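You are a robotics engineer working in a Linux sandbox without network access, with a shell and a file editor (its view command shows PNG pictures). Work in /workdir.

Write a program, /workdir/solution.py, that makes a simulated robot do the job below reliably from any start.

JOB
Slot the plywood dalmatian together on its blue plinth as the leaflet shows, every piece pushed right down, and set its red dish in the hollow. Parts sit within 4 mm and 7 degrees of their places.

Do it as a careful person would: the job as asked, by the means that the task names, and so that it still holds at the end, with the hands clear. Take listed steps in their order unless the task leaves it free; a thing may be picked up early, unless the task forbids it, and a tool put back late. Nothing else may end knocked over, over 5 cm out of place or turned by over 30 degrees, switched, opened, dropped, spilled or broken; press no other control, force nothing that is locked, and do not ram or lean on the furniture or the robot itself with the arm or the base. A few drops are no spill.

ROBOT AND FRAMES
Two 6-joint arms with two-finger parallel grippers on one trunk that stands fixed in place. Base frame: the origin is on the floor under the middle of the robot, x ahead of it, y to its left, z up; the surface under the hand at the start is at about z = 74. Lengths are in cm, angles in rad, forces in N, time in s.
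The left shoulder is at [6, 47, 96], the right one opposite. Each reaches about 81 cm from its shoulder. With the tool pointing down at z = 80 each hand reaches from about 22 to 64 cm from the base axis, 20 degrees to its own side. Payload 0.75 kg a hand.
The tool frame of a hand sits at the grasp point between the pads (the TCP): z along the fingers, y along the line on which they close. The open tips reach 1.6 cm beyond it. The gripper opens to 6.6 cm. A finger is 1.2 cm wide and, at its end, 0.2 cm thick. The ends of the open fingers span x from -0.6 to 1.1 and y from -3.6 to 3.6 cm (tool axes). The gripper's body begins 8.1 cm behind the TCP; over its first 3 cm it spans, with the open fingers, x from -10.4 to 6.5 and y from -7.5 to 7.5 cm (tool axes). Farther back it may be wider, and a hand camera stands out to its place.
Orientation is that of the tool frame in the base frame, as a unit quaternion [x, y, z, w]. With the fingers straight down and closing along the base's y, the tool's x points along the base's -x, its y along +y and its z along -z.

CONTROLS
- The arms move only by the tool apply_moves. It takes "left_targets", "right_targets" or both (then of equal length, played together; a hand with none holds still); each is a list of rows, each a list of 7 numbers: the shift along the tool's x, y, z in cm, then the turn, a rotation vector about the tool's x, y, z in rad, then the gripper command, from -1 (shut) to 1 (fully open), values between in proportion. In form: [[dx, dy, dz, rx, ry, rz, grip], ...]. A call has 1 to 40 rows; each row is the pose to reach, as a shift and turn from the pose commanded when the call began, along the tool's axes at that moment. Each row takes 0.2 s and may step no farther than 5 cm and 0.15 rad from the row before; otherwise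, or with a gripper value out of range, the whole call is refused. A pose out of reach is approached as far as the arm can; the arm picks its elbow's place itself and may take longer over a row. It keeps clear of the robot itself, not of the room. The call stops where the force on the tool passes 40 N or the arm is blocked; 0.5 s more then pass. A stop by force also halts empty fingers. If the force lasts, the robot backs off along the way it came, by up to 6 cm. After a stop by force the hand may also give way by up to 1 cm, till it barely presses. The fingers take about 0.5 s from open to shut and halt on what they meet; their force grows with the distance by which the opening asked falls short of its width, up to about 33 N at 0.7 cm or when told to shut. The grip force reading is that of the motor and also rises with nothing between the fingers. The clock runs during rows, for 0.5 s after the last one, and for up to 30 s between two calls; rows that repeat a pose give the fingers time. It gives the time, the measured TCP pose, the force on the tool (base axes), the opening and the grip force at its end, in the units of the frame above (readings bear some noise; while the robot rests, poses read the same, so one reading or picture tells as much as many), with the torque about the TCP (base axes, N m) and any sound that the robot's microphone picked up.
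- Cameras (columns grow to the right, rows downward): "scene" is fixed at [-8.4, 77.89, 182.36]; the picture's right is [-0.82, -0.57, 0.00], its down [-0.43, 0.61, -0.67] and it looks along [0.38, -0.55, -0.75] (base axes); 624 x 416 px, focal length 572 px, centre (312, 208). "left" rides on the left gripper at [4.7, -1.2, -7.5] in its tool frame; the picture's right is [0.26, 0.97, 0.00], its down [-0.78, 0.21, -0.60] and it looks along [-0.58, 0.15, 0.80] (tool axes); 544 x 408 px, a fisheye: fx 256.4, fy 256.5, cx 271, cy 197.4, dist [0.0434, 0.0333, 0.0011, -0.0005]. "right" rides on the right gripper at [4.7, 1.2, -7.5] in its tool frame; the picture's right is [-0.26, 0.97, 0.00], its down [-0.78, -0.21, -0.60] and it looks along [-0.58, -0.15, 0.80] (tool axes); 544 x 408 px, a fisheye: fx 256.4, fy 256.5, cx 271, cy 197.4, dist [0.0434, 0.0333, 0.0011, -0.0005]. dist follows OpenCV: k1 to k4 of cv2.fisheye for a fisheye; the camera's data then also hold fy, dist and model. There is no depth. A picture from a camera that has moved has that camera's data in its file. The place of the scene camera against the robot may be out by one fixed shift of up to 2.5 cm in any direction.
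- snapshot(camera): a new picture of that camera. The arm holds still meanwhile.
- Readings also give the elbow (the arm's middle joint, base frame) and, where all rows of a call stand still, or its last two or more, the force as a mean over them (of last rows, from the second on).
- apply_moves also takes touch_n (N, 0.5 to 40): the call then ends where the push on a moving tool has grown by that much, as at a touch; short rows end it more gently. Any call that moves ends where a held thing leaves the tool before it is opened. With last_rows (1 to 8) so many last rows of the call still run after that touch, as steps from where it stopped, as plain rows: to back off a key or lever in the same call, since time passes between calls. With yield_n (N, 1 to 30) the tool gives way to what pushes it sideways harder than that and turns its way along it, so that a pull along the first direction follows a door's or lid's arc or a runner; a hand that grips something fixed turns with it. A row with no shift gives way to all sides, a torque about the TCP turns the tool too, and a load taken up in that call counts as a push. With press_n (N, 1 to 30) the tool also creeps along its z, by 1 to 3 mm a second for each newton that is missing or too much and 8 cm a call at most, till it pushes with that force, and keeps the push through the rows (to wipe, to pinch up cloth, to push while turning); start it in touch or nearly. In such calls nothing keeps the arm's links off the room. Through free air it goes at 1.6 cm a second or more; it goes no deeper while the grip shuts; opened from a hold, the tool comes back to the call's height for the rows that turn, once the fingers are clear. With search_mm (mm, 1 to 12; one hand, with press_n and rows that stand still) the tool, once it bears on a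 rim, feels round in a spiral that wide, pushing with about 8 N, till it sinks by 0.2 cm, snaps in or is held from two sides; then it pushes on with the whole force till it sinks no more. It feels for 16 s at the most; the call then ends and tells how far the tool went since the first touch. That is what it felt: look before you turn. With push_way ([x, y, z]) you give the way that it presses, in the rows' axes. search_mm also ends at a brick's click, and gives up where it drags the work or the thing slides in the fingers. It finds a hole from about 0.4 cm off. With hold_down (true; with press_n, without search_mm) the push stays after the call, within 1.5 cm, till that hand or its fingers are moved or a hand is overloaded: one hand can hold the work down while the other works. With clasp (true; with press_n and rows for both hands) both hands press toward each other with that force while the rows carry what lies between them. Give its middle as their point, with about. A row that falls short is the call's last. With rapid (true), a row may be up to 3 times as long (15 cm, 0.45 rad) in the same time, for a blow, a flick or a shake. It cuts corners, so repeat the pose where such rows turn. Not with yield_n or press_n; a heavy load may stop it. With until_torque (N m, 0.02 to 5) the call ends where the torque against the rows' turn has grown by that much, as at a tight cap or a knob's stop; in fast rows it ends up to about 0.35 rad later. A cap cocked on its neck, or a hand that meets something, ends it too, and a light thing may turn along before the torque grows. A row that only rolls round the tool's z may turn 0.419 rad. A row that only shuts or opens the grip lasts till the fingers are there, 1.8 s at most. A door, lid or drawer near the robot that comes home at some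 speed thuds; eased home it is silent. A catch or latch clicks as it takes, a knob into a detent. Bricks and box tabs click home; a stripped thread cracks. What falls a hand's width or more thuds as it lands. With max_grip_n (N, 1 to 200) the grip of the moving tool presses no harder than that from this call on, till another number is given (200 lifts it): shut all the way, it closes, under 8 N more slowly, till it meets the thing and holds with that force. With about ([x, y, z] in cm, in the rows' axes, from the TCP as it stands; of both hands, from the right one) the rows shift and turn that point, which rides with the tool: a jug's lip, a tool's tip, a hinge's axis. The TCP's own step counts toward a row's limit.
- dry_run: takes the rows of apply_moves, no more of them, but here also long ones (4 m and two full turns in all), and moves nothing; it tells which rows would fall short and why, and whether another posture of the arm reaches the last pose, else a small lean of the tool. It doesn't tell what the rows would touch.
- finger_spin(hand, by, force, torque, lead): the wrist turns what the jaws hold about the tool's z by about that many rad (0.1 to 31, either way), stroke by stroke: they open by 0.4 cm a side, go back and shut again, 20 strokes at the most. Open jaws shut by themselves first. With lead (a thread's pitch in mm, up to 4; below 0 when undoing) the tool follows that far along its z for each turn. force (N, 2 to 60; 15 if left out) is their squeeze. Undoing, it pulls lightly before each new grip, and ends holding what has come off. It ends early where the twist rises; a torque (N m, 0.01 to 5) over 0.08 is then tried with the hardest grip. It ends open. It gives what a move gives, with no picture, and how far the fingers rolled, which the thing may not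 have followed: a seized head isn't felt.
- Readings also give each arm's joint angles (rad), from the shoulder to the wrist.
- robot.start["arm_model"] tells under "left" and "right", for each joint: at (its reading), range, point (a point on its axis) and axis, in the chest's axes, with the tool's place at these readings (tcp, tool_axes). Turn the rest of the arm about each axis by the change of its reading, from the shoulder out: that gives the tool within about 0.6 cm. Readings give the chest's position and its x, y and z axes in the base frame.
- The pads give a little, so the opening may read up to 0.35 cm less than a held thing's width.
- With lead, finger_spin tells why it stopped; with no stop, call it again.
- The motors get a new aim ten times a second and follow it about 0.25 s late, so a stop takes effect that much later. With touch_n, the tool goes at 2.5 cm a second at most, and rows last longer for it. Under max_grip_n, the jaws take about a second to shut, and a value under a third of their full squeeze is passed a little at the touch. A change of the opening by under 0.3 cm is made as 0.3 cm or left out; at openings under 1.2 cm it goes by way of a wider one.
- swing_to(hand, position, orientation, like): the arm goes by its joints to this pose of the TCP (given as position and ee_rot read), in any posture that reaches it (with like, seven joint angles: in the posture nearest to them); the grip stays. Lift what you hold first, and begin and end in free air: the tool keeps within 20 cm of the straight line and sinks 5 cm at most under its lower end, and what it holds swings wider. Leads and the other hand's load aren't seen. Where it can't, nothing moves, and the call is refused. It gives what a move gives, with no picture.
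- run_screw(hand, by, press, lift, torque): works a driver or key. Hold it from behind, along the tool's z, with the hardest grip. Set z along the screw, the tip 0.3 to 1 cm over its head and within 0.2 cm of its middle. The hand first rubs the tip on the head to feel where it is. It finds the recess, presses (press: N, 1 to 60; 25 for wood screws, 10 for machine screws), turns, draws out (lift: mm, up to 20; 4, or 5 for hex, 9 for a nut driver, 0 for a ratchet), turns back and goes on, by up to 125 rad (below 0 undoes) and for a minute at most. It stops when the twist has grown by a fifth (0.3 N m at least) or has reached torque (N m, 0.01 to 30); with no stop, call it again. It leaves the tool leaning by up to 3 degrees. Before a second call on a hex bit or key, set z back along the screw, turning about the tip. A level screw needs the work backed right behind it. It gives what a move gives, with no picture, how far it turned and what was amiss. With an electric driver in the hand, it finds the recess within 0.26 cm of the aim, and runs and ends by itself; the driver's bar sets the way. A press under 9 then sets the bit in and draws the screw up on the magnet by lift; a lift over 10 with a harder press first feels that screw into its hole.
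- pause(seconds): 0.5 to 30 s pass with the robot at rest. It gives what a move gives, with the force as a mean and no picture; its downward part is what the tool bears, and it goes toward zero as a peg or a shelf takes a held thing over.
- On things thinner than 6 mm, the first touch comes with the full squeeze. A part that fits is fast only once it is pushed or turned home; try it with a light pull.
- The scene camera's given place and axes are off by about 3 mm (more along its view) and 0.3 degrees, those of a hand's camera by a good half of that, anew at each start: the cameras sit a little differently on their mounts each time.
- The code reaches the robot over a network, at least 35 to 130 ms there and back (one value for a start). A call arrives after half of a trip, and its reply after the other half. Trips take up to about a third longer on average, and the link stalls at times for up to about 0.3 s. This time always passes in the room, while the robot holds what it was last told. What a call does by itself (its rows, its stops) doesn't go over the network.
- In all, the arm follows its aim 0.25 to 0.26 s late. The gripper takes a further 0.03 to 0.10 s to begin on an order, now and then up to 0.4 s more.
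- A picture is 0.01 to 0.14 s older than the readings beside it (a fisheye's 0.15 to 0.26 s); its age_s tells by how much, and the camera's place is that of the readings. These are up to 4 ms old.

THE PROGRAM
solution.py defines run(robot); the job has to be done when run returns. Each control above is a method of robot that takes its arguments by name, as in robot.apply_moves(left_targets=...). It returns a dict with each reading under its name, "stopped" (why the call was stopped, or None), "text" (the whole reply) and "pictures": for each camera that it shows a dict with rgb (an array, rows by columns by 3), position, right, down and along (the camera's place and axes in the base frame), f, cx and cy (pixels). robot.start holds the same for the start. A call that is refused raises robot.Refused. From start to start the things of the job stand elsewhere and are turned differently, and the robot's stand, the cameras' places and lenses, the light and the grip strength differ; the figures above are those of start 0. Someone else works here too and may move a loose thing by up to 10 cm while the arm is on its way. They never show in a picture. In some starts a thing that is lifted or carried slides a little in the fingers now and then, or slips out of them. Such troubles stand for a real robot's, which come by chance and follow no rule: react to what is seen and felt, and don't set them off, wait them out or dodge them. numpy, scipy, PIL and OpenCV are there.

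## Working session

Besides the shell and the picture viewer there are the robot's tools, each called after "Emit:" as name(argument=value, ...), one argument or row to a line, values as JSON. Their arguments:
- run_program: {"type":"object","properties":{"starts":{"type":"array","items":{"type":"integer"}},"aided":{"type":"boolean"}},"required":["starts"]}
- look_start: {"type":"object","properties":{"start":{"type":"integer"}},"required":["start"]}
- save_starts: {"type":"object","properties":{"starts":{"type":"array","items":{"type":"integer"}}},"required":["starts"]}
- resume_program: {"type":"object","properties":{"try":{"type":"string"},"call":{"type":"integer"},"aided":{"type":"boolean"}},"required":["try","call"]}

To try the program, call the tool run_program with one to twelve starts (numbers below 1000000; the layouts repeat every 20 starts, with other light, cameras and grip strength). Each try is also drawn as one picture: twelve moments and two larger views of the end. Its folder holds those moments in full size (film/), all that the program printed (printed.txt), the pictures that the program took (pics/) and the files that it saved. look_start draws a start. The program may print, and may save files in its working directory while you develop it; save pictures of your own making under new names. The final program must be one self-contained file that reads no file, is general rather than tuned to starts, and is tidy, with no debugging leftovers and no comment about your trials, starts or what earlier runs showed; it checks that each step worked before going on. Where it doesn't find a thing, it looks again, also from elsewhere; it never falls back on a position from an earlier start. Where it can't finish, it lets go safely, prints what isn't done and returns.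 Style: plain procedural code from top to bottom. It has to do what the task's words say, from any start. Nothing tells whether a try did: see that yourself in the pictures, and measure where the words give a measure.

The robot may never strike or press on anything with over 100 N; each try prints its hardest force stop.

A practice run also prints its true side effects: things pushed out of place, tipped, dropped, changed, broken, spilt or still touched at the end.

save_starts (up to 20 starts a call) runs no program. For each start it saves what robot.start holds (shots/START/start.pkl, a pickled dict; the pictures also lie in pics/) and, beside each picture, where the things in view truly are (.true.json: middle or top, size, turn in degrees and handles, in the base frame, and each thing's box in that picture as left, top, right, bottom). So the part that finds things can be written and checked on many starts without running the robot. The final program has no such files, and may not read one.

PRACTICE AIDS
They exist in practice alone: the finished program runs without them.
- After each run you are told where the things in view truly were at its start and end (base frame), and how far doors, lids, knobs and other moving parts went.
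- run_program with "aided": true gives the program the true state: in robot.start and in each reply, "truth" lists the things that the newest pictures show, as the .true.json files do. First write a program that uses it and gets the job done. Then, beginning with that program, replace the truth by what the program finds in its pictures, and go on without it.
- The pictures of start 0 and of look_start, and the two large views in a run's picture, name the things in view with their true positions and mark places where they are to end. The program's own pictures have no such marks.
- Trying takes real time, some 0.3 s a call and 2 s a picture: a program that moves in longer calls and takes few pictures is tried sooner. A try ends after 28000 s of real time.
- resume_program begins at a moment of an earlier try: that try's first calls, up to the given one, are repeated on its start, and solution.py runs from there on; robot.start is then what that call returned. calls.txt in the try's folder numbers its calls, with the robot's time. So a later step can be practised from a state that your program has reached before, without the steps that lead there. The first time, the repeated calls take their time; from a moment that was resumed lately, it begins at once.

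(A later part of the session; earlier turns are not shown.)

```bash
cd /workdir; ls; ls dev runs; cat dev/p1_vision.py; cat dev/p2_arm.py
```

```text
dev
pics
runs
shots
solution.py
start0
dev:
base0.py
kin.py
lib.py
p1_vision.py
p2_arm.py
view.py

runs:
002_start1
003_start0
004_start3
005_start3
006_start23
006_start3
006_start43
006_start63
# ---------------------------------------------------------------- geometry

def turn(axis, degrees):
    return Rot.from_euler(axis, degrees, degrees=True).as_matrix()


def pose(position=(0, 0, 0), rotation=np.eye(3)):
    T = np.eye(4)
    T[:3, :3], T[:3, 3] = rotation, position
    return T


def inv(T):
    return pose(-T[:3, :3].T @ T[:3, 3], T[:3, :3].T)


def apply(T, points):
    return np.asarray(points, float) @ T[:3, :3].T + T[:3, 3]


def nudge(d):
    """The pose of a shift d[:3] and a rotation vector d[3:]."""
    return pose(d[:3], Rot.from_rotvec(d[3:]).as_matrix())


def gap(A, B):
    """Shift and rotation vector from pose A to pose B, in A's axes."""
    D = inv(A) @ B
    return np.r_[D[:3, 3], Rot.from_matrix(D[:3, :3]).as_rotvec()]


def unit(v):
    return v / np.maximum(np.linalg.norm(v, axis=-1, keepdims=True), 1e-9)


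def spread(cm, degrees):
    return np.r_[np.ones(3) * cm, np.radians(np.ones(3) * degrees)]


# ---------------------------------------------------------------- shapes

COLOURS = {
    'unknown': (90, 90, 90), 'mat': (68, 112, 95), 'blue': (90, 145, 215), 'blue side': (42, 85, 135),
    'blue slot': (30, 50, 85), 'hollow': (70, 115, 175), 'wood': (200, 148, 88), 'wood side': (125, 85, 45),
    'wood slot': (60, 42, 28), 'white': (160, 155, 150), 'cut': (72, 52, 42), 'spot': (38, 36, 36),
    'red': (125, 34, 32), 'stud': (150, 105, 35), 'black': (38, 34, 34), 'tan': (120, 92, 50),
    'dish rim': (170, 55, 52), 'dish': (105, 28, 28)}
LABEL = {name: k for k, name in enumerate(COLOURS)}
LOG_COLOURS = np.log(np.array(list(COLOURS.values())) + 25.0)


def circle(u, v, radius, n=20):
    a = np.arange(n) * 2 * np.pi / n
    return np.c_[u + radius * np.cos(a), v + radius * np.sin(a)]


def rectangle(u, v, width, height):
    return np.array([(-1, -1), (1, -1), (1, 1), (-1, 1)]) * (width / 2, height / 2) + (u, v)


def along_outline(outline, step):
    """Points spaced along a closed outline, with its direction at each."""
    points, ways = [], []
    for a, b in zip(outline, np.roll(outline, -1, 0)):
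        n = max(1, round(np.linalg.norm(b - a) / step))
        points += [a + (b - a) * (k + 0.5) / n for k in range(n)]
        ways += [unit(b - a)] * n
    return np.array(points), np.array(ways)


def make_shape(outline, thick, face, side, marks=(), step=0.15):
    """A slab: an outline in (u, v), thick along w, with coloured marks on its faces."""
    outline = np.array(outline, float)
    low, high = outline.min(0), outline.max(0)
    cell = 0.02
    chart = np.zeros(np.ceil((high - low)[::-1] / cell).astype(int) + 2, np.uint8)
    points, ways = [], []
    for line, label, pitch in [(outline, face, step)] + [(m, name, min(step, 0.2)) for m, name in marks]:
        inside = chart > 0
        cv2.fillPoly(chart, [np.round((line - low) / cell * 8).astype(np.int32)], LABEL[label], shift=3)
        if line is not outline:
            chart[~inside] = 0
        p, t = along_outline(line, pitch)
        for w in (thick / 2, -thick / 2):
            points.append(np.c_[p, np.full(len(p), w)])
            ways.append(np.c_[t, np.zeros(len(p))])
    if len(outline) == 4:
        points.append([(u, v, w * thick) for u, v in outline for w in np.linspace(-0.35, 0.35, 5)])
        ways.append([(0, 0, 1)] * 20)
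    return {'outline': outline, 'low': np.r_[low, -thick / 2], 'high': np.r_[high, thick / 2], 'cell': cell,
            'chart': chart, 'side': LABEL[side], 'points': np.concatenate(points), 'ways': np.concatenate(ways)}


def cast(origin, rays, bodies):
    """Distance, colour label and body number of what each ray meets first."""
    far = np.full(len(rays), 500.0)
    label = np.zeros(len(rays), int)
    owner = np.full(len(rays), -1)
    t = (TABLE_Z - origin[2]) / np.minimum(rays[:, 2], -1e-6)
    far[t < far], label[t < 500] = t[t < far], LABEL['mat']
    for number, (shape, T) in enumerate(bodies):
        o, d = apply(inv(T), origin), rays @ T[:3, :3]
        d = np.where(np.abs(d) < 1e-9, 1e-9, d)
        a, b = (shape['low'] - o) / d, (shape['high'] - o) / d
        first, last = np.minimum(a, b), np.maximum(a, b)
        k = np.nonzero((first.max(1) < last.min(1)) & (last.min(1) > 0) & (first.max(1) < far))[0]
        if not len(k):
            continue
        d, t0, t1 = d[k], first[k, 2], last[k, 2]
        cell = np.round((o[:2] + t0[:, None] * d[:, :2] - shape['low'][:2]) / shape['cell'])
        within = (cell >= 0).all(1) & (cell < shape['chart'].shape[::-1]).all(1) & (t0 > 0)
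        cell = np.where(within[:, None], cell, 0).astype(int)
        met = np.where(within, shape['chart'][cell[:, 1], cell[:, 0]], 0)
        t = np.where(met > 0, t0, np.inf)
        m = np.nonzero(met == 0)[0]
        if len(m):
            start = shape['outline'] - o[:2]
            edge = np.roll(start, -1, 0) - start
            cross = d[m, :1] * edge[:, 1] - d[m, 1:2] * edge[:, 0] + 1e-12
            s = (start[:, 0] * edge[:, 1] - start[:, 1] * edge[:, 0]) / cross
            f = (start[:, 0] * d[m, 1:2] - start[:, 1] * d[m, :1]) / cross
            good = (f >= 0) & (f <= 1) & (s > np.maximum(t0[m, None], 0)) & (s < t1[m, None])
            t[m], met[m] = np.where(good, s, np.inf).min(1), shape['side']
        nearer = t < far[k]
        k = k[nearer]
        far[k], label[k], owner[k] = t[nearer], met[nearer], number
    return far, label, owner


# ---------------------------------------------------------------- cameras

def to_pixels(lens, X):
    """Pixels of points given in the camera's axes."""
    r = np.maximum(np.hypot(X[..., 0], X[..., 1]), 1e-9)
    t = np.arctan2(r, X[..., 2])
    if 'dist' in lens:
        k, t2 = lens['dist'], np.minimum(t * t, 2.5)
        scale = t * (1 + t2 * (k[0] + t2 * (k[1] + t2 * (k[2] + t2 * k[3])))) / r
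    else:
        scale = np.tan(np.minimum(t, 1.5)) / r
    return np.stack([lens['cx'] + PIXEL + lens['f'] * scale * X[..., 0],
                     lens['cy'] + PIXEL + lens.get('fy', lens['f']) * scale * X[..., 1]], -1)


def to_rays(lens, pixels):
    """Unit rays in the camera's axes through these pixels."""
    q = (pixels - (lens['cx'] + PIXEL, lens['cy'] + PIXEL)) / (lens['f'], lens.get('fy', lens['f']))
    r = np.maximum(np.linalg.norm(q, axis=-1), 1e-9)
    t = np.arctan(r)
    if 'dist' in lens:
        k = lens['dist']
        grid = np.linspace(0, 1.5, 600)
        t = np.interp(r, grid * (1 + grid ** 2 * (k[0] + grid ** 2 * (k[1] + grid ** 2 * (k[2] + grid ** 2 * k[3])))), grid)
    return np.concatenate([q * (np.sin(t) / r)[..., None], np.cos(t)[..., None]], -1)


def camera_pose(picture):
    axes = np.array([picture['right'], picture['down'], picture['along']], float).T
    return pose(picture['position'], Rot.from_matrix(axes).as_matrix())


FINGER_HULLS = [
    np.array([(0.85, 0, 1.7), (0.85, 0.2, 1.7), (0.05, 0, 1.7), (0.05, 0.2, 1.7), (2.1, 0.2, -3.5), (2.1, 2.0, -3.5),
              (-2.7, 0.4, -5.5), (-2.7, 2.5, -5.5)]),
    np.array([(x, y, z) for x, z in [(2.6, -5.7), (2.75, -4.7), (2.2, -3.75), (1.2, -3.4), (-2.7, -5.5), (-2.7, -8)]
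              for y in (0.2, 2.7)] + [(1.6, 0.2, -8), (1.6, 3.6, -8)])]


def free_pixels(picture, mount=None, opening=0.0):
    """Where the picture shows the room: not its rim, nor the hand's own fingers."""
    rows, columns = picture['rgb'].shape[:2]
    free = np.zeros((rows, columns), np.uint8)
    free[4:-4, 4:-4] = 1
    if mount is not None:
        v, u = np.mgrid[:rows, :columns]
        free[(np.hypot(u - picture['cx'], v - picture['cy']) > 288) | (v > 375)] = 0
        fingers = np.zeros_like(free)
        for side in (-1, 1):
            for hull in FINGER_HULLS:
                P = apply(inv(mount), hull * (1, side, 1) + (0, side * opening / 2, 0))
                P = ((P[:, None] + P[None]) / 2).reshape(-1, 3)
                cv2.fillConvexPoly(fingers, cv2.convexHull(to_pixels(picture, P).astype(np.int32)), 1)
        free[cv2.dilate(fingers, np.ones((11, 11), np.uint8)) > 0] = 0
    return free > 0


# ---------------------------------------------------------------- fitting shapes to a picture

def read_at(image, pixels):
    p = pixels.astype(np.float32)
    return cv2.remap(image, p[..., 0], p[..., 1], cv2.INTER_LINEAR, borderMode=cv2.BORDER_REPLICATE)


def seen_edges(view, camera, bodies, wanted):
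    """The edge points of the wanted bodies that the camera should see, with the step in colour across each."""
    lens, back = view['picture'], inv(camera)
    local = np.concatenate([bodies[k][0]['points'] for k in wanted])
    way = np.concatenate([bodies[k][0]['ways'] @ bodies[k][1][:3, :3].T for k in wanted])
    world = np.concatenate([apply(bodies[k][1], bodies[k][0]['points']) for k in wanted])
    owner = np.concatenate([np.full(len(bodies[k][0]['points']), k) for k in wanted])
    pixel = to_pixels(lens, apply(back, world))
    tangent = (to_pixels(lens, apply(back, world + 0.01 * way)) - pixel) * 100
    at = np.clip(np.round(pixel).astype(int), 0, np.array(view['free'].shape[::-1]) - 1)
    k = np.nonzero(view['free'][at[:, 1], at[:, 0]])[0]
    sight = world[k] - camera[:3, 3]
    k = k[cast(camera[:3, 3], unit(sight), bodies)[0] > np.linalg.norm(sight, axis=1) - 0.06]
    heading = (np.arctan2(tangent[k, 1], tangent[k, 0]) // 0.8).astype(int) + 4
    k = k[np.unique(((at[k, 0] // 2) * 1000 + at[k, 1] // 2) * 10 + heading, return_index=True)[1]]
    normal = unit(tangent[k])[:, ::-1] * (1, -1)
    across = pixel[k, None] + normal[:, None] * np.array([-1.3, 1.3])[:, None]
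    rays = to_rays(lens, across.reshape(-1, 2)) @ camera[:3, :3].T
    label = cast(camera[:3, 3], rays, bodies)[1].reshape(-1, 2)
    step = LOG_COLOURS[label[:, 1]] - LOG_COLOURS[label[:, 0]]
    good = (np.linalg.norm(step, axis=1) > 0.3) & (label > 0).all(1)
    k = k[good]
    return {'local': local[k], 'owner': owner[k], 'normal': normal[good], 'step': step[good], 'label': label[good]}


def edge_motion(view, camera, bodies, edges, loose):
    """Pixels of the edge points, and how they move as the camera and each loose body are nudged."""
    X = np.zeros((len(edges['owner']), 3))
    J = np.zeros((len(X), 3, 6 + 6 * len(loose)))
    for k in np.unique(edges['owner']):
        m = edges['owner'] == k
        X[m] = apply(inv(camera) @ bodies[k][1], edges['local'][m])
    for column, (frame, members) in enumerate([(view['pivot'], None)] + loose):
        m = np.ones(len(X), bool) if members is None else np.isin(edges['owner'], members)
        F = frame if members is None else inv(camera) @ frame
        block = np.zeros((m.sum(), 3, 6))
        block[:, :, :3] = F[:3, :3]
        block[:, :, 3:] = np.cross(F[:3, :3].T[None], (X[m] - F[:3, 3])[:, None]).transpose(0, 2, 1)
        J[m, :, 6 * column:6 * column + 6] = -block if members is None else block
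    pixel = to_pixels(view['picture'], X)
    D = np.stack([(to_pixels(view['picture'], X + 1e-3 * e) - pixel) * 1e3 for e in np.eye(3)], -1)
    return pixel, D @ J


def match_edges(view, pixel, edges, reach):
    """How far along its normal each edge point finds its edge in the picture, and how clear that edge is."""
    s = np.arange(-np.ceil(reach) - 2, np.ceil(reach) + 2.1, 0.5)
    normal = edges['normal']
    line = pixel[:, None] + normal[:, None] * s[:, None]
    side = normal[:, None, ::-1] * (0.8, -0.8)
    profile = (read_at(view['log'], line + side) + read_at(view['log'], line - side)) / 2
    change = profile[:, 4:] - profile[:, :-4]
    s = s[2:-2]
    response = np.einsum('nsc,nc->ns', change, unit(edges['step']))
    response *= np.clip(response / (np.linalg.norm(change, axis=2) + 1e-6), 0, 1) ** 2
    response *= read_at(view['free'].astype(np.float32), line[:, 2:-2]) > 0.5
    peak = (response[:, 1:-1] >= response[:, :-2]) & (response[:, 1:-1] > response[:, 2:])
    expected = 0.4 * np.linalg.norm(edges['step'], axis=1)[:, None]
    score = peak * np.tanh(response[:, 1:-1] / expected) * np.exp(-0.5 * (s[1:-1] / (0.8 * reach)) ** 2)
    k, n = score.argmax(1) + 1, np.arange(len(pixel))
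    a, b, c = response[n, k - 1], response[n, k], response[n, k + 1]
    shift = s[k] + 0.25 * np.clip((a - c) / np.minimum(a - 2 * b + c, -1e-6), -1, 1)
    clear = np.clip((b - 0.06) / np.minimum(expected[:, 0], 0.25), 0, 1) * (score.max(1) > 0)
    return shift, clear


def coarse_search(view, pixel, motion, edges, sigma):
    """The nudge within about sigma that lays the edge points best on edges of the picture."""
    rng = np.random.default_rng(0)
    k = rng.permutation(len(pixel))[:350]
    pixel, motion = pixel[k], motion[k]
    template = (edges['normal'][k, :, None] * unit(edges['step'][k])[:, None]).reshape(-1, 6).astype(np.float32)
    size = np.linalg.norm(edges['step'][k], axis=1)
    mean, root = np.zeros(len(sigma)), np.diag(sigma)
    rows, columns = view['free'].shape
    for _ in range(9):
        wobble = np.sqrt(np.mean(np.sum((motion @ root) ** 2, axis=(1, 2))))
        if wobble < 1.2:
            break
        blur = float(np.clip(wobble / 5, 1.0, 5.0))
        soft = cv2.GaussianBlur(view['log'], (0, 0), blur)
        slope = np.concatenate([np.gradient(soft, axis=1), np.gradient(soft, axis=0)], 2) * (2.5 * blur + 1)
        slope *= view['free'][..., None]
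        tries = mean + rng.standard_normal((1200, len(sigma))) @ root.T
        at = np.round(pixel + np.einsum('nij,kj->kni', motion, tries)).astype(int)
        found = slope[np.clip(at[..., 1], 0, rows - 1), np.clip(at[..., 0], 0, columns - 1)]
        score = np.tanh(np.einsum('knc,nc->kn', found, template) / (0.7 * size)).mean(1)
        score -= 0.002 * ((tries / sigma) ** 2).sum(1)
        best = tries[np.argsort(-score)[:30]]
        mean = best[:10].mean(0)
        root = np.linalg.cholesky(0.8 * np.cov(best.T) + 0.15 * root @ root.T)
    return mean


def fit(view, camera, camera_sigma, bodies, wanted, loose=(), search=True):
    """Moves the camera and the loose groups of bodies until the wanted bodies' edges lie on the picture's.

    bodies: (shape, pose) pairs. loose: (frame, body numbers, sigma) for each group that may be off as one.
    Gives the camera, each group's frame, the share of each body's edges found, and the remaining doubt.
    """
    sigma = np.concatenate([camera_sigma] + [group[2] for group in loose]) + 1e-6
    x = np.zeros(len(sigma))

    def placed():
        moved, frames = list(bodies), []
        for n, (frame, members, _) in reversed(list(enumerate(loose))):
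            shift = frame @ nudge(x[6 * n + 6:6 * n + 12]) @ inv(frame)
            frames = [(shift @ f if set(m) <= set(members) else f, m) for f, m in frames]
            frames.insert(0, (shift @ frame, members))
            for k in members:
                moved[k] = (moved[k][0], shift @ moved[k][1])
        return camera @ view['pivot'] @ nudge(x[:6]) @ inv(view['pivot']), moved, frames

    result = {'camera': camera, 'frames': [group[0] for group in loose], 'bodies': list(bodies), 'doubt': sigma,
              'found': np.zeros(len(bodies)), 'count': np.zeros(len(bodies))}
    for stage, reach in enumerate([0] * search + [6, 4, 3, 2.5, 2, 2, 1.5, 1.5]):
        now, moved, frames = placed()
        if stage in (0, 1, 3, 6):
            edges = seen_edges(view, now, moved, wanted)
        if len(edges['owner']) < 12:
            return result
        pixel, motion = edge_motion(view, now, moved, edges, frames)
        if reach == 0:
            x += coarse_search(view, pixel, motion, edges, sigma)
            continue
        shift, clear = match_edges(view, pixel, edges, reach)
        A = np.einsum('ni,nij->nj', edges['normal'], motion)
        step = np.zeros(len(x))
        for _ in range(4):
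            weight = clear / (1 + ((shift - A @ step) / (0.25 * reach)) ** 2) ** 2 / EDGE_NOISE ** 2
            H = A.T @ (A * weight[:, None]) + np.diag(sigma ** -2)
            step = np.linalg.solve(H, A.T @ (weight * shift) - x / sigma ** 2)
        x += step
    now, moved, frames = placed()
    hit = (clear > 0.3) & (np.abs(shift - A @ step) < 1.1)
    count = np.bincount(edges['owner'], minlength=len(bodies))
    result.update(camera=now, frames=[f for f, _ in frames], bodies=moved, count=count, edges=edges, hit=hit,
                  found=np.bincount(edges['owner'], hit, len(bodies)) / np.maximum(count, 1),
                  doubt=np.sqrt(np.diag(np.linalg.inv(H))), pixel=pixel, rest=shift - A @ step)
    return result


def make_view(picture, mount=None, opening=0.0):
    smooth = cv2.GaussianBlur(picture['rgb'].astype(np.float32), (0, 0), 0.5)
    return {'picture': picture, 'log': np.log(smooth + 25), 'free': free_pixels(picture, mount, opening),
            'pivot': np.eye(4) if mount is None else inv(mount)}
# ---------------------------------------------------------------- arm kinematics

SHOULDER = {'left': np.array([6.0, 47.0, 96.0]), 'right': np.array([6.0, -47.0, 96.0])}
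SENSE = {'left': -1.0, 'right': 1.0}
UPPER_ARM = np.array([5.95, 0.0, 30.0])
FOREARM = 30.0
HAND = 19.98
DOWN = np.diag([-1.0, 1.0, -1.0])


def chain(hand, q):
    """The tool's pose at these six joint angles, with each joint's point and axis."""
    R, p = np.eye(3), SHOULDER[hand]
    points, axes = [], []
    for angle, axis, link in zip(q, 'zyyzyz', [0, UPPER_ARM, (0, 0, FOREARM), 0, 0, (0, 0, HAND)]):
        way = np.array([0.0, 1.0, 0.0]) if axis == 'y' else np.array([0.0, 0.0, SENSE[hand]])
        points.append(p)
        axes.append(R @ way)
        R = R @ Rot.from_rotvec(way * angle).as_matrix()
        p = p + R @ (np.zeros(3) + link)
    return pose(p, R), np.array(points), np.array(axes)


def stretch(hand, T):
    """Distance from the shoulder to the wrist."""
    return np.linalg.norm(T[:3, 3] - HAND * T[:3, 2] - SHOULDER[hand])


def joints_for(hand, T):
    """Joint angles with the elbow up; a pose too far off gives those of the straight arm."""
    w = T[:3, 3] - HAND * T[:3, 2] - SHOULDER[hand]
    upper, offset = np.linalg.norm(UPPER_ARM), np.arctan2(UPPER_ARM[0], UPPER_ARM[2])
    bend = np.arccos(np.clip((w @ w - upper ** 2 - FOREARM ** 2) / (2 * upper * FOREARM), -1, 1))
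    swing = np.arctan2(w[1], w[0])
    lift = np.arctan2(np.hypot(w[0], w[1]), w[2]) - np.arctan2(FOREARM * np.sin(bend), upper + FOREARM * np.cos(bend))
    M = Rot.from_euler('ZY', [swing, lift + bend]).as_matrix().T @ T[:3, :3]
    s = SENSE[hand]
    return np.array([s * swing, lift - offset, bend + offset, s * np.arctan2(M[1, 2], M[0, 2]),
                     np.arccos(np.clip(M[2, 2], -1, 1)), s * np.arctan2(M[2, 1], -M[2, 0])])
```

```bash
cd /workdir; cat dev/lib.py; echo ------; cat dev/base0.py
```

```text
import numpy as np, cv2, pickle, json, time
from scipy.spatial.transform import Rotation as Rot
from PIL import Image
TABLE_Z=74.0; PIXEL=0.0; EDGE_NOISE=1.2
exec(open('/workdir/dev/p1_vision.py').read())
np.set_printoptions(precision=2,suppress=True,linewidth=200)
def load(run):
    L=pickle.load(open(f'/workdir/runs/{run}/log.pkl','rb')); out=[]; last=None; mounts={}
    for t,r,c in L:
        if 'left_position' in r: last=r
        if t=='start':
            for h in ('left','right'):
                mounts[h]=inv(pose(r[h+'_position'],Rot.from_quat(r[h+'_ee_rot']).as_matrix()))@camera_pose(r['pictures'][h])
        if t.startswith('snap'):
            h=list(r['pictures'])[0]; p=r['pictures'][h]
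            v=make_view(p,mounts[h],last[h+'_gripper_width']) if h!='scene' else make_view(p)
            v.update(tag=t[5:],hand=h,truth=r.get('truth'),reading=last,camera=camera_pose(p),mount=mounts.get(h))
            out.append(v)
    return out
def montage(ims,n,path='/tmp/x.png'):
    h=max(i.shape[0] for i in ims); w=max(i.shape[1] for i in ims)
    M=np.zeros((h*((len(ims)+n-1)//n),w*n,3),np.uint8)
    for k,i in enumerate(ims): M[k//n*h:k//n*h+i.shape[0],k%n*w:k%n*w+i.shape[1]]=i
    Image.fromarray(M).save(path)
def overlay(v,res,z=1.5,crop=None,rot=True):
    im=cv2.resize(v['picture']['rgb'],None,fx=z,fy=z,interpolation=cv2.INTER_CUBIC)
    if 'pixel' in res:
        for p,h in zip(res['pixel'],res['hit']):
            x,y=np.round((p+.5)*z-.5).astype(int)
            if 0<=x<im.shape[1] and 0<=y<im.shape[0]: im[y:y+1+(z>2),x:x+1+(z>2)]=(0,255,0) if h else (255,0,255)
    if crop: im=im[int(crop[1]*z):int(crop[3]*z),int(crop[0]*z):int(crop[2]*z)]
    return np.ascontiguousarray(np.rot90(im,2)) if rot else im
def rectify(v,cam,T,box,res,w=0):
    a,b=np.meshgrid(np.arange(box[0],box[2],1/res)+.5/res,np.arange(box[3],box[1],-1/res)-.5/res)
    P=apply(inv(cam)@T,np.stack([a,b,np.full_like(a,w)],-1)); m=to_pixels(v['picture'],P).astype(np.float32)
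    return cv2.remap(v['picture']['rgb'],m[...,0],m[...,1],cv2.INTER_CUBIC), cv2.remap(v['free'].astype(np.uint8),m[...,0],m[...,1],cv2.INTER_NEAREST)>0
def board(t): return pose(t['centre'],turn('z',t['yaw']))
def grid(im,box,res,step=1.0,col=(255,255,0),fs=.4):
    im=np.ascontiguousarray(im.astype(np.uint8))
    for u in np.arange(np.ceil(box[0]/step)*step,box[2],step):
        x=int(round((u-box[0])*res-.5)); cv2.putText(im,f'{u:g}',(x-6,im.shape[0]-3),0,fs,col,1)
        for v in np.arange(np.ceil(box[1]/step)*step,box[3],step):
            y=int(round((box[3]-v)*res-.5)); cv2.drawMarker(im,(x,y),col,0,4)
    for v in np.arange(np.ceil(box[1]/step)*step,box[3],step):
        cv2.putText(im,f'{v:g}',(1,int(round((box[3]-v)*res))+3),0,fs,col,1)
    return im
exec(open('/workdir/dev/p2_arm.py').read())
PLINTH=make_shape(rectangle(0,0,30,13),2.8,'blue','blue side',[(rectangle(u,s*v,.68,1.68),'blue slot') for u,v in ((-6.4,1.95),(6.8,2.4)) for s in (1,-1)]+[(circle(-11.17,-3.29,2.35,32),'hollow')],step=.3)
RACK=make_shape(rectangle(0,0,24,21),2.4,'wood','wood side',step=.3)
def info(v,r):
    e=r['edges']; px,mo=edge_motion(v,r['camera'],r['bodies'],e,[]); A=np.einsum('ni,nij->nj',e['normal'],mo)[r['hit']]
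    return A.T@A/EDGE_NOISE**2
------
import numpy as np, pickle, time
from scipy.spatial.transform import Rotation as Rot
CAM={'left':(np.array([4.7,-1.2,-7.5]),np.array([[0.26,0.97,0],[-0.78,0.21,-0.60],[-0.58,0.15,0.80]]).T),
     'right':(np.array([4.7,1.2,-7.5]),np.array([[-0.26,0.97,0],[-0.78,-0.21,-0.60],[-0.58,-0.15,0.80]]).T)}
SH={'left':np.array([6,47,96.]),'right':np.array([6,-47,96.])}
DOWN=np.diag([-1.,1,-1])
def rz(a): return Rot.from_euler('z',a,degrees=True).as_matrix()
def ry(a): return Rot.from_euler('y',a,degrees=True).as_matrix()
def rx(a): return Rot.from_euler('x',a,degrees=True).as_matrix()
def reach(h,p,R): return np.linalg.norm(np.array(p)-20*R[:,2]-SH[h])
S={}
LOG=[]
def note(r,tag=''):
    if 'left_position' in r: S['r']=r
    LOG.append((tag,{k:v for k,v in r.items()},{h:(S[h][0].copy(),S[h][1].copy()) for h in ('left','right') if h in S}))
    return r
def meas(h):
    r=S['r']; return np.array(r[h+'_position']),Rot.from_quat(r[h+'_ee_rot']).as_matrix()
def init(robot):
    S['robot']=robot; S['r']=robot.start
    for h in ('left','right'):
        p,R=meas(h); S[h]=(p,R); S[h+'g']=1.0
    note(robot.start,'start')
def goto(h,p,R,g=None,step=3.0,tag='',hold=1,quiet=False,**kw):
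    p0,R0=S[h]; p=np.array(p,float)
    if reach(h,p,R)>60.2: print('UNREACHABLE',tag,h,p,reach(h,p,R)); return None
    if g is None: g=S[h+'g']
    d=R0.T@(p-p0); w=Rot.from_matrix(R0.T@R).as_rotvec()
    n=max(1,int(np.ceil(max(np.linalg.norm(d)/step,np.linalg.norm(w)/0.13))))
    rows=[list(d*k/n)+list(w*k/n)+[g] for k in range(1,n+1)]
    rows+= [rows[-1]]*hold
    r=S['robot'].apply_moves(**{h+'_targets':[[float(x) for x in row] for row in rows]},**kw)
    S[h]=(p,R); S[h+'g']=g
    note(r,tag)
    pm,Rm=meas(h)
    if not quiet: print(tag,h,'cmd',p.round(2),'err',(pm-p).round(2),'rot',np.degrees(Rot.from_matrix(Rm@R.T).as_rotvec()).round(2),'F',r[h+'_force'],'w',r[h+'_gripper_width'],r[h+'_grasp_force'],r['stopped'])
    if r['stopped'] or 'as far as' in r['text']:
        print([l for l in r['text'].split('\n') if ': [' not in l]); S[h]=(pm,Rm)
    return r
def snap(c,tag=''):
    r=S['robot'].snapshot(camera=c); note(r,'snap '+tag); return r
def dump():
    pickle.dump(LOG,open('log.pkl','wb'))
def lookpose(h,c,dist,yaw,pitch,up=0.3):
    R=rz(yaw)@ry(-pitch)@DOWN
    cp,cR=CAM[h]; al=R@(cR[:,2]-up*cR[:,1]); al/=np.linalg.norm(al)
    return np.array(c)-al*dist-R@cp,R
def ik(h,p,R):
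    s=-1 if h=='left' else 1
    w=np.array(p)-19.98*R[:,2]-SH[h]
    a1=np.arctan2(w[1],w[0]); r=np.hypot(w[0],w[1]); d=np.linalg.norm(w)
    l1=np.hypot(5.95,30); off=np.arctan2(5.95,30)
    c=(d*d-l1*l1-900)/(60*l1)
    if abs(c)>1: return None
    e=np.arccos(c)
    q2=np.arctan2(r,w[2])-np.arctan2(30*np.sin(e),l1+30*np.cos(e))-off
    q4=e+off
    M=(Rot.from_euler('ZY',[a1,q2+q4]).as_matrix()).T@R
    a5,q6,a7=Rot.from_matrix(M).as_euler('ZYZ')
    return np.array([s*a1,q2,q4,s*a5,q6,s*a7])
def okpose(h,p,R):
    q=ik(h,p,R)
    return q is not None and reach(h,p,R)<59.5 and q[1]<1.15 and abs(q[3])<1.4 and 0.25<q[4]<2.1 and abs(q[5])<2.8
def viewposes(h,c,dist,n,seed=0,zmin=81):
    rng=np.random.default_rng(seed); out=[]
    for k in range(4000):
        R=rz(rng.uniform(-180,180))@ry(rng.uniform(-45,45))@rx(rng.uniform(-45,45))@DOWN
        cp,cR=CAM[h]; al=R@(cR[:,2]-0.25*cR[:,1]); al/=np.linalg.norm(al)
        p=np.array(c)-al*dist-R@cp
        if al[2]<-0.88 and p[2]>zmin and R[2,2]<-.65 and okpose(h,p,R) and (p+3.6*R[:,1])[2]>zmin-1 and (p-3.6*R[:,1])[2]>zmin-1: out.append((p,R,al))
    res=[]
    for k in range(n):
        t=np.array([np.cos(k*2*np.pi/n)*.33,np.sin(k*2*np.pi/n)*.33,-.94])
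        res.append(max(out,key=lambda o:o[2]@t)[:2])
    return sorted(res,key=lambda o:ik(h,*o)[5])
def gotoq(h,p,R,**kw):
    """through joint-space waypoints"""
    q0=ik(h,*S[h]); q1=ik(h,p,R); s=-1 if h=='left' else 1
    n=int(np.abs(q1-q0).max()/1.2)+1
    for k in range(1,n):
        q=q0+(q1-q0)*k/n
        Rm=Rot.from_euler('ZY',[s*q[0],q[1]+q[2]]).as_matrix()@Rot.from_euler('ZYZ',[s*q[3],q[4],s*q[5]]).as_matrix()
        pm=S[h][0]*0+ (p0 if k>1 else S[h][0]); 
        if k==1: p0=S[h][0].copy()
        pm=p0+(np.array(p)-p0)*k/n+[0,0,2]
        while reach(h,pm,Rm)>59.5: pm=pm+(SH[h]-pm)*[1,1,0]*0.02
        goto(h,pm,Rm,quiet=True,hold=0)
    return goto(h,p,R,**kw)
```

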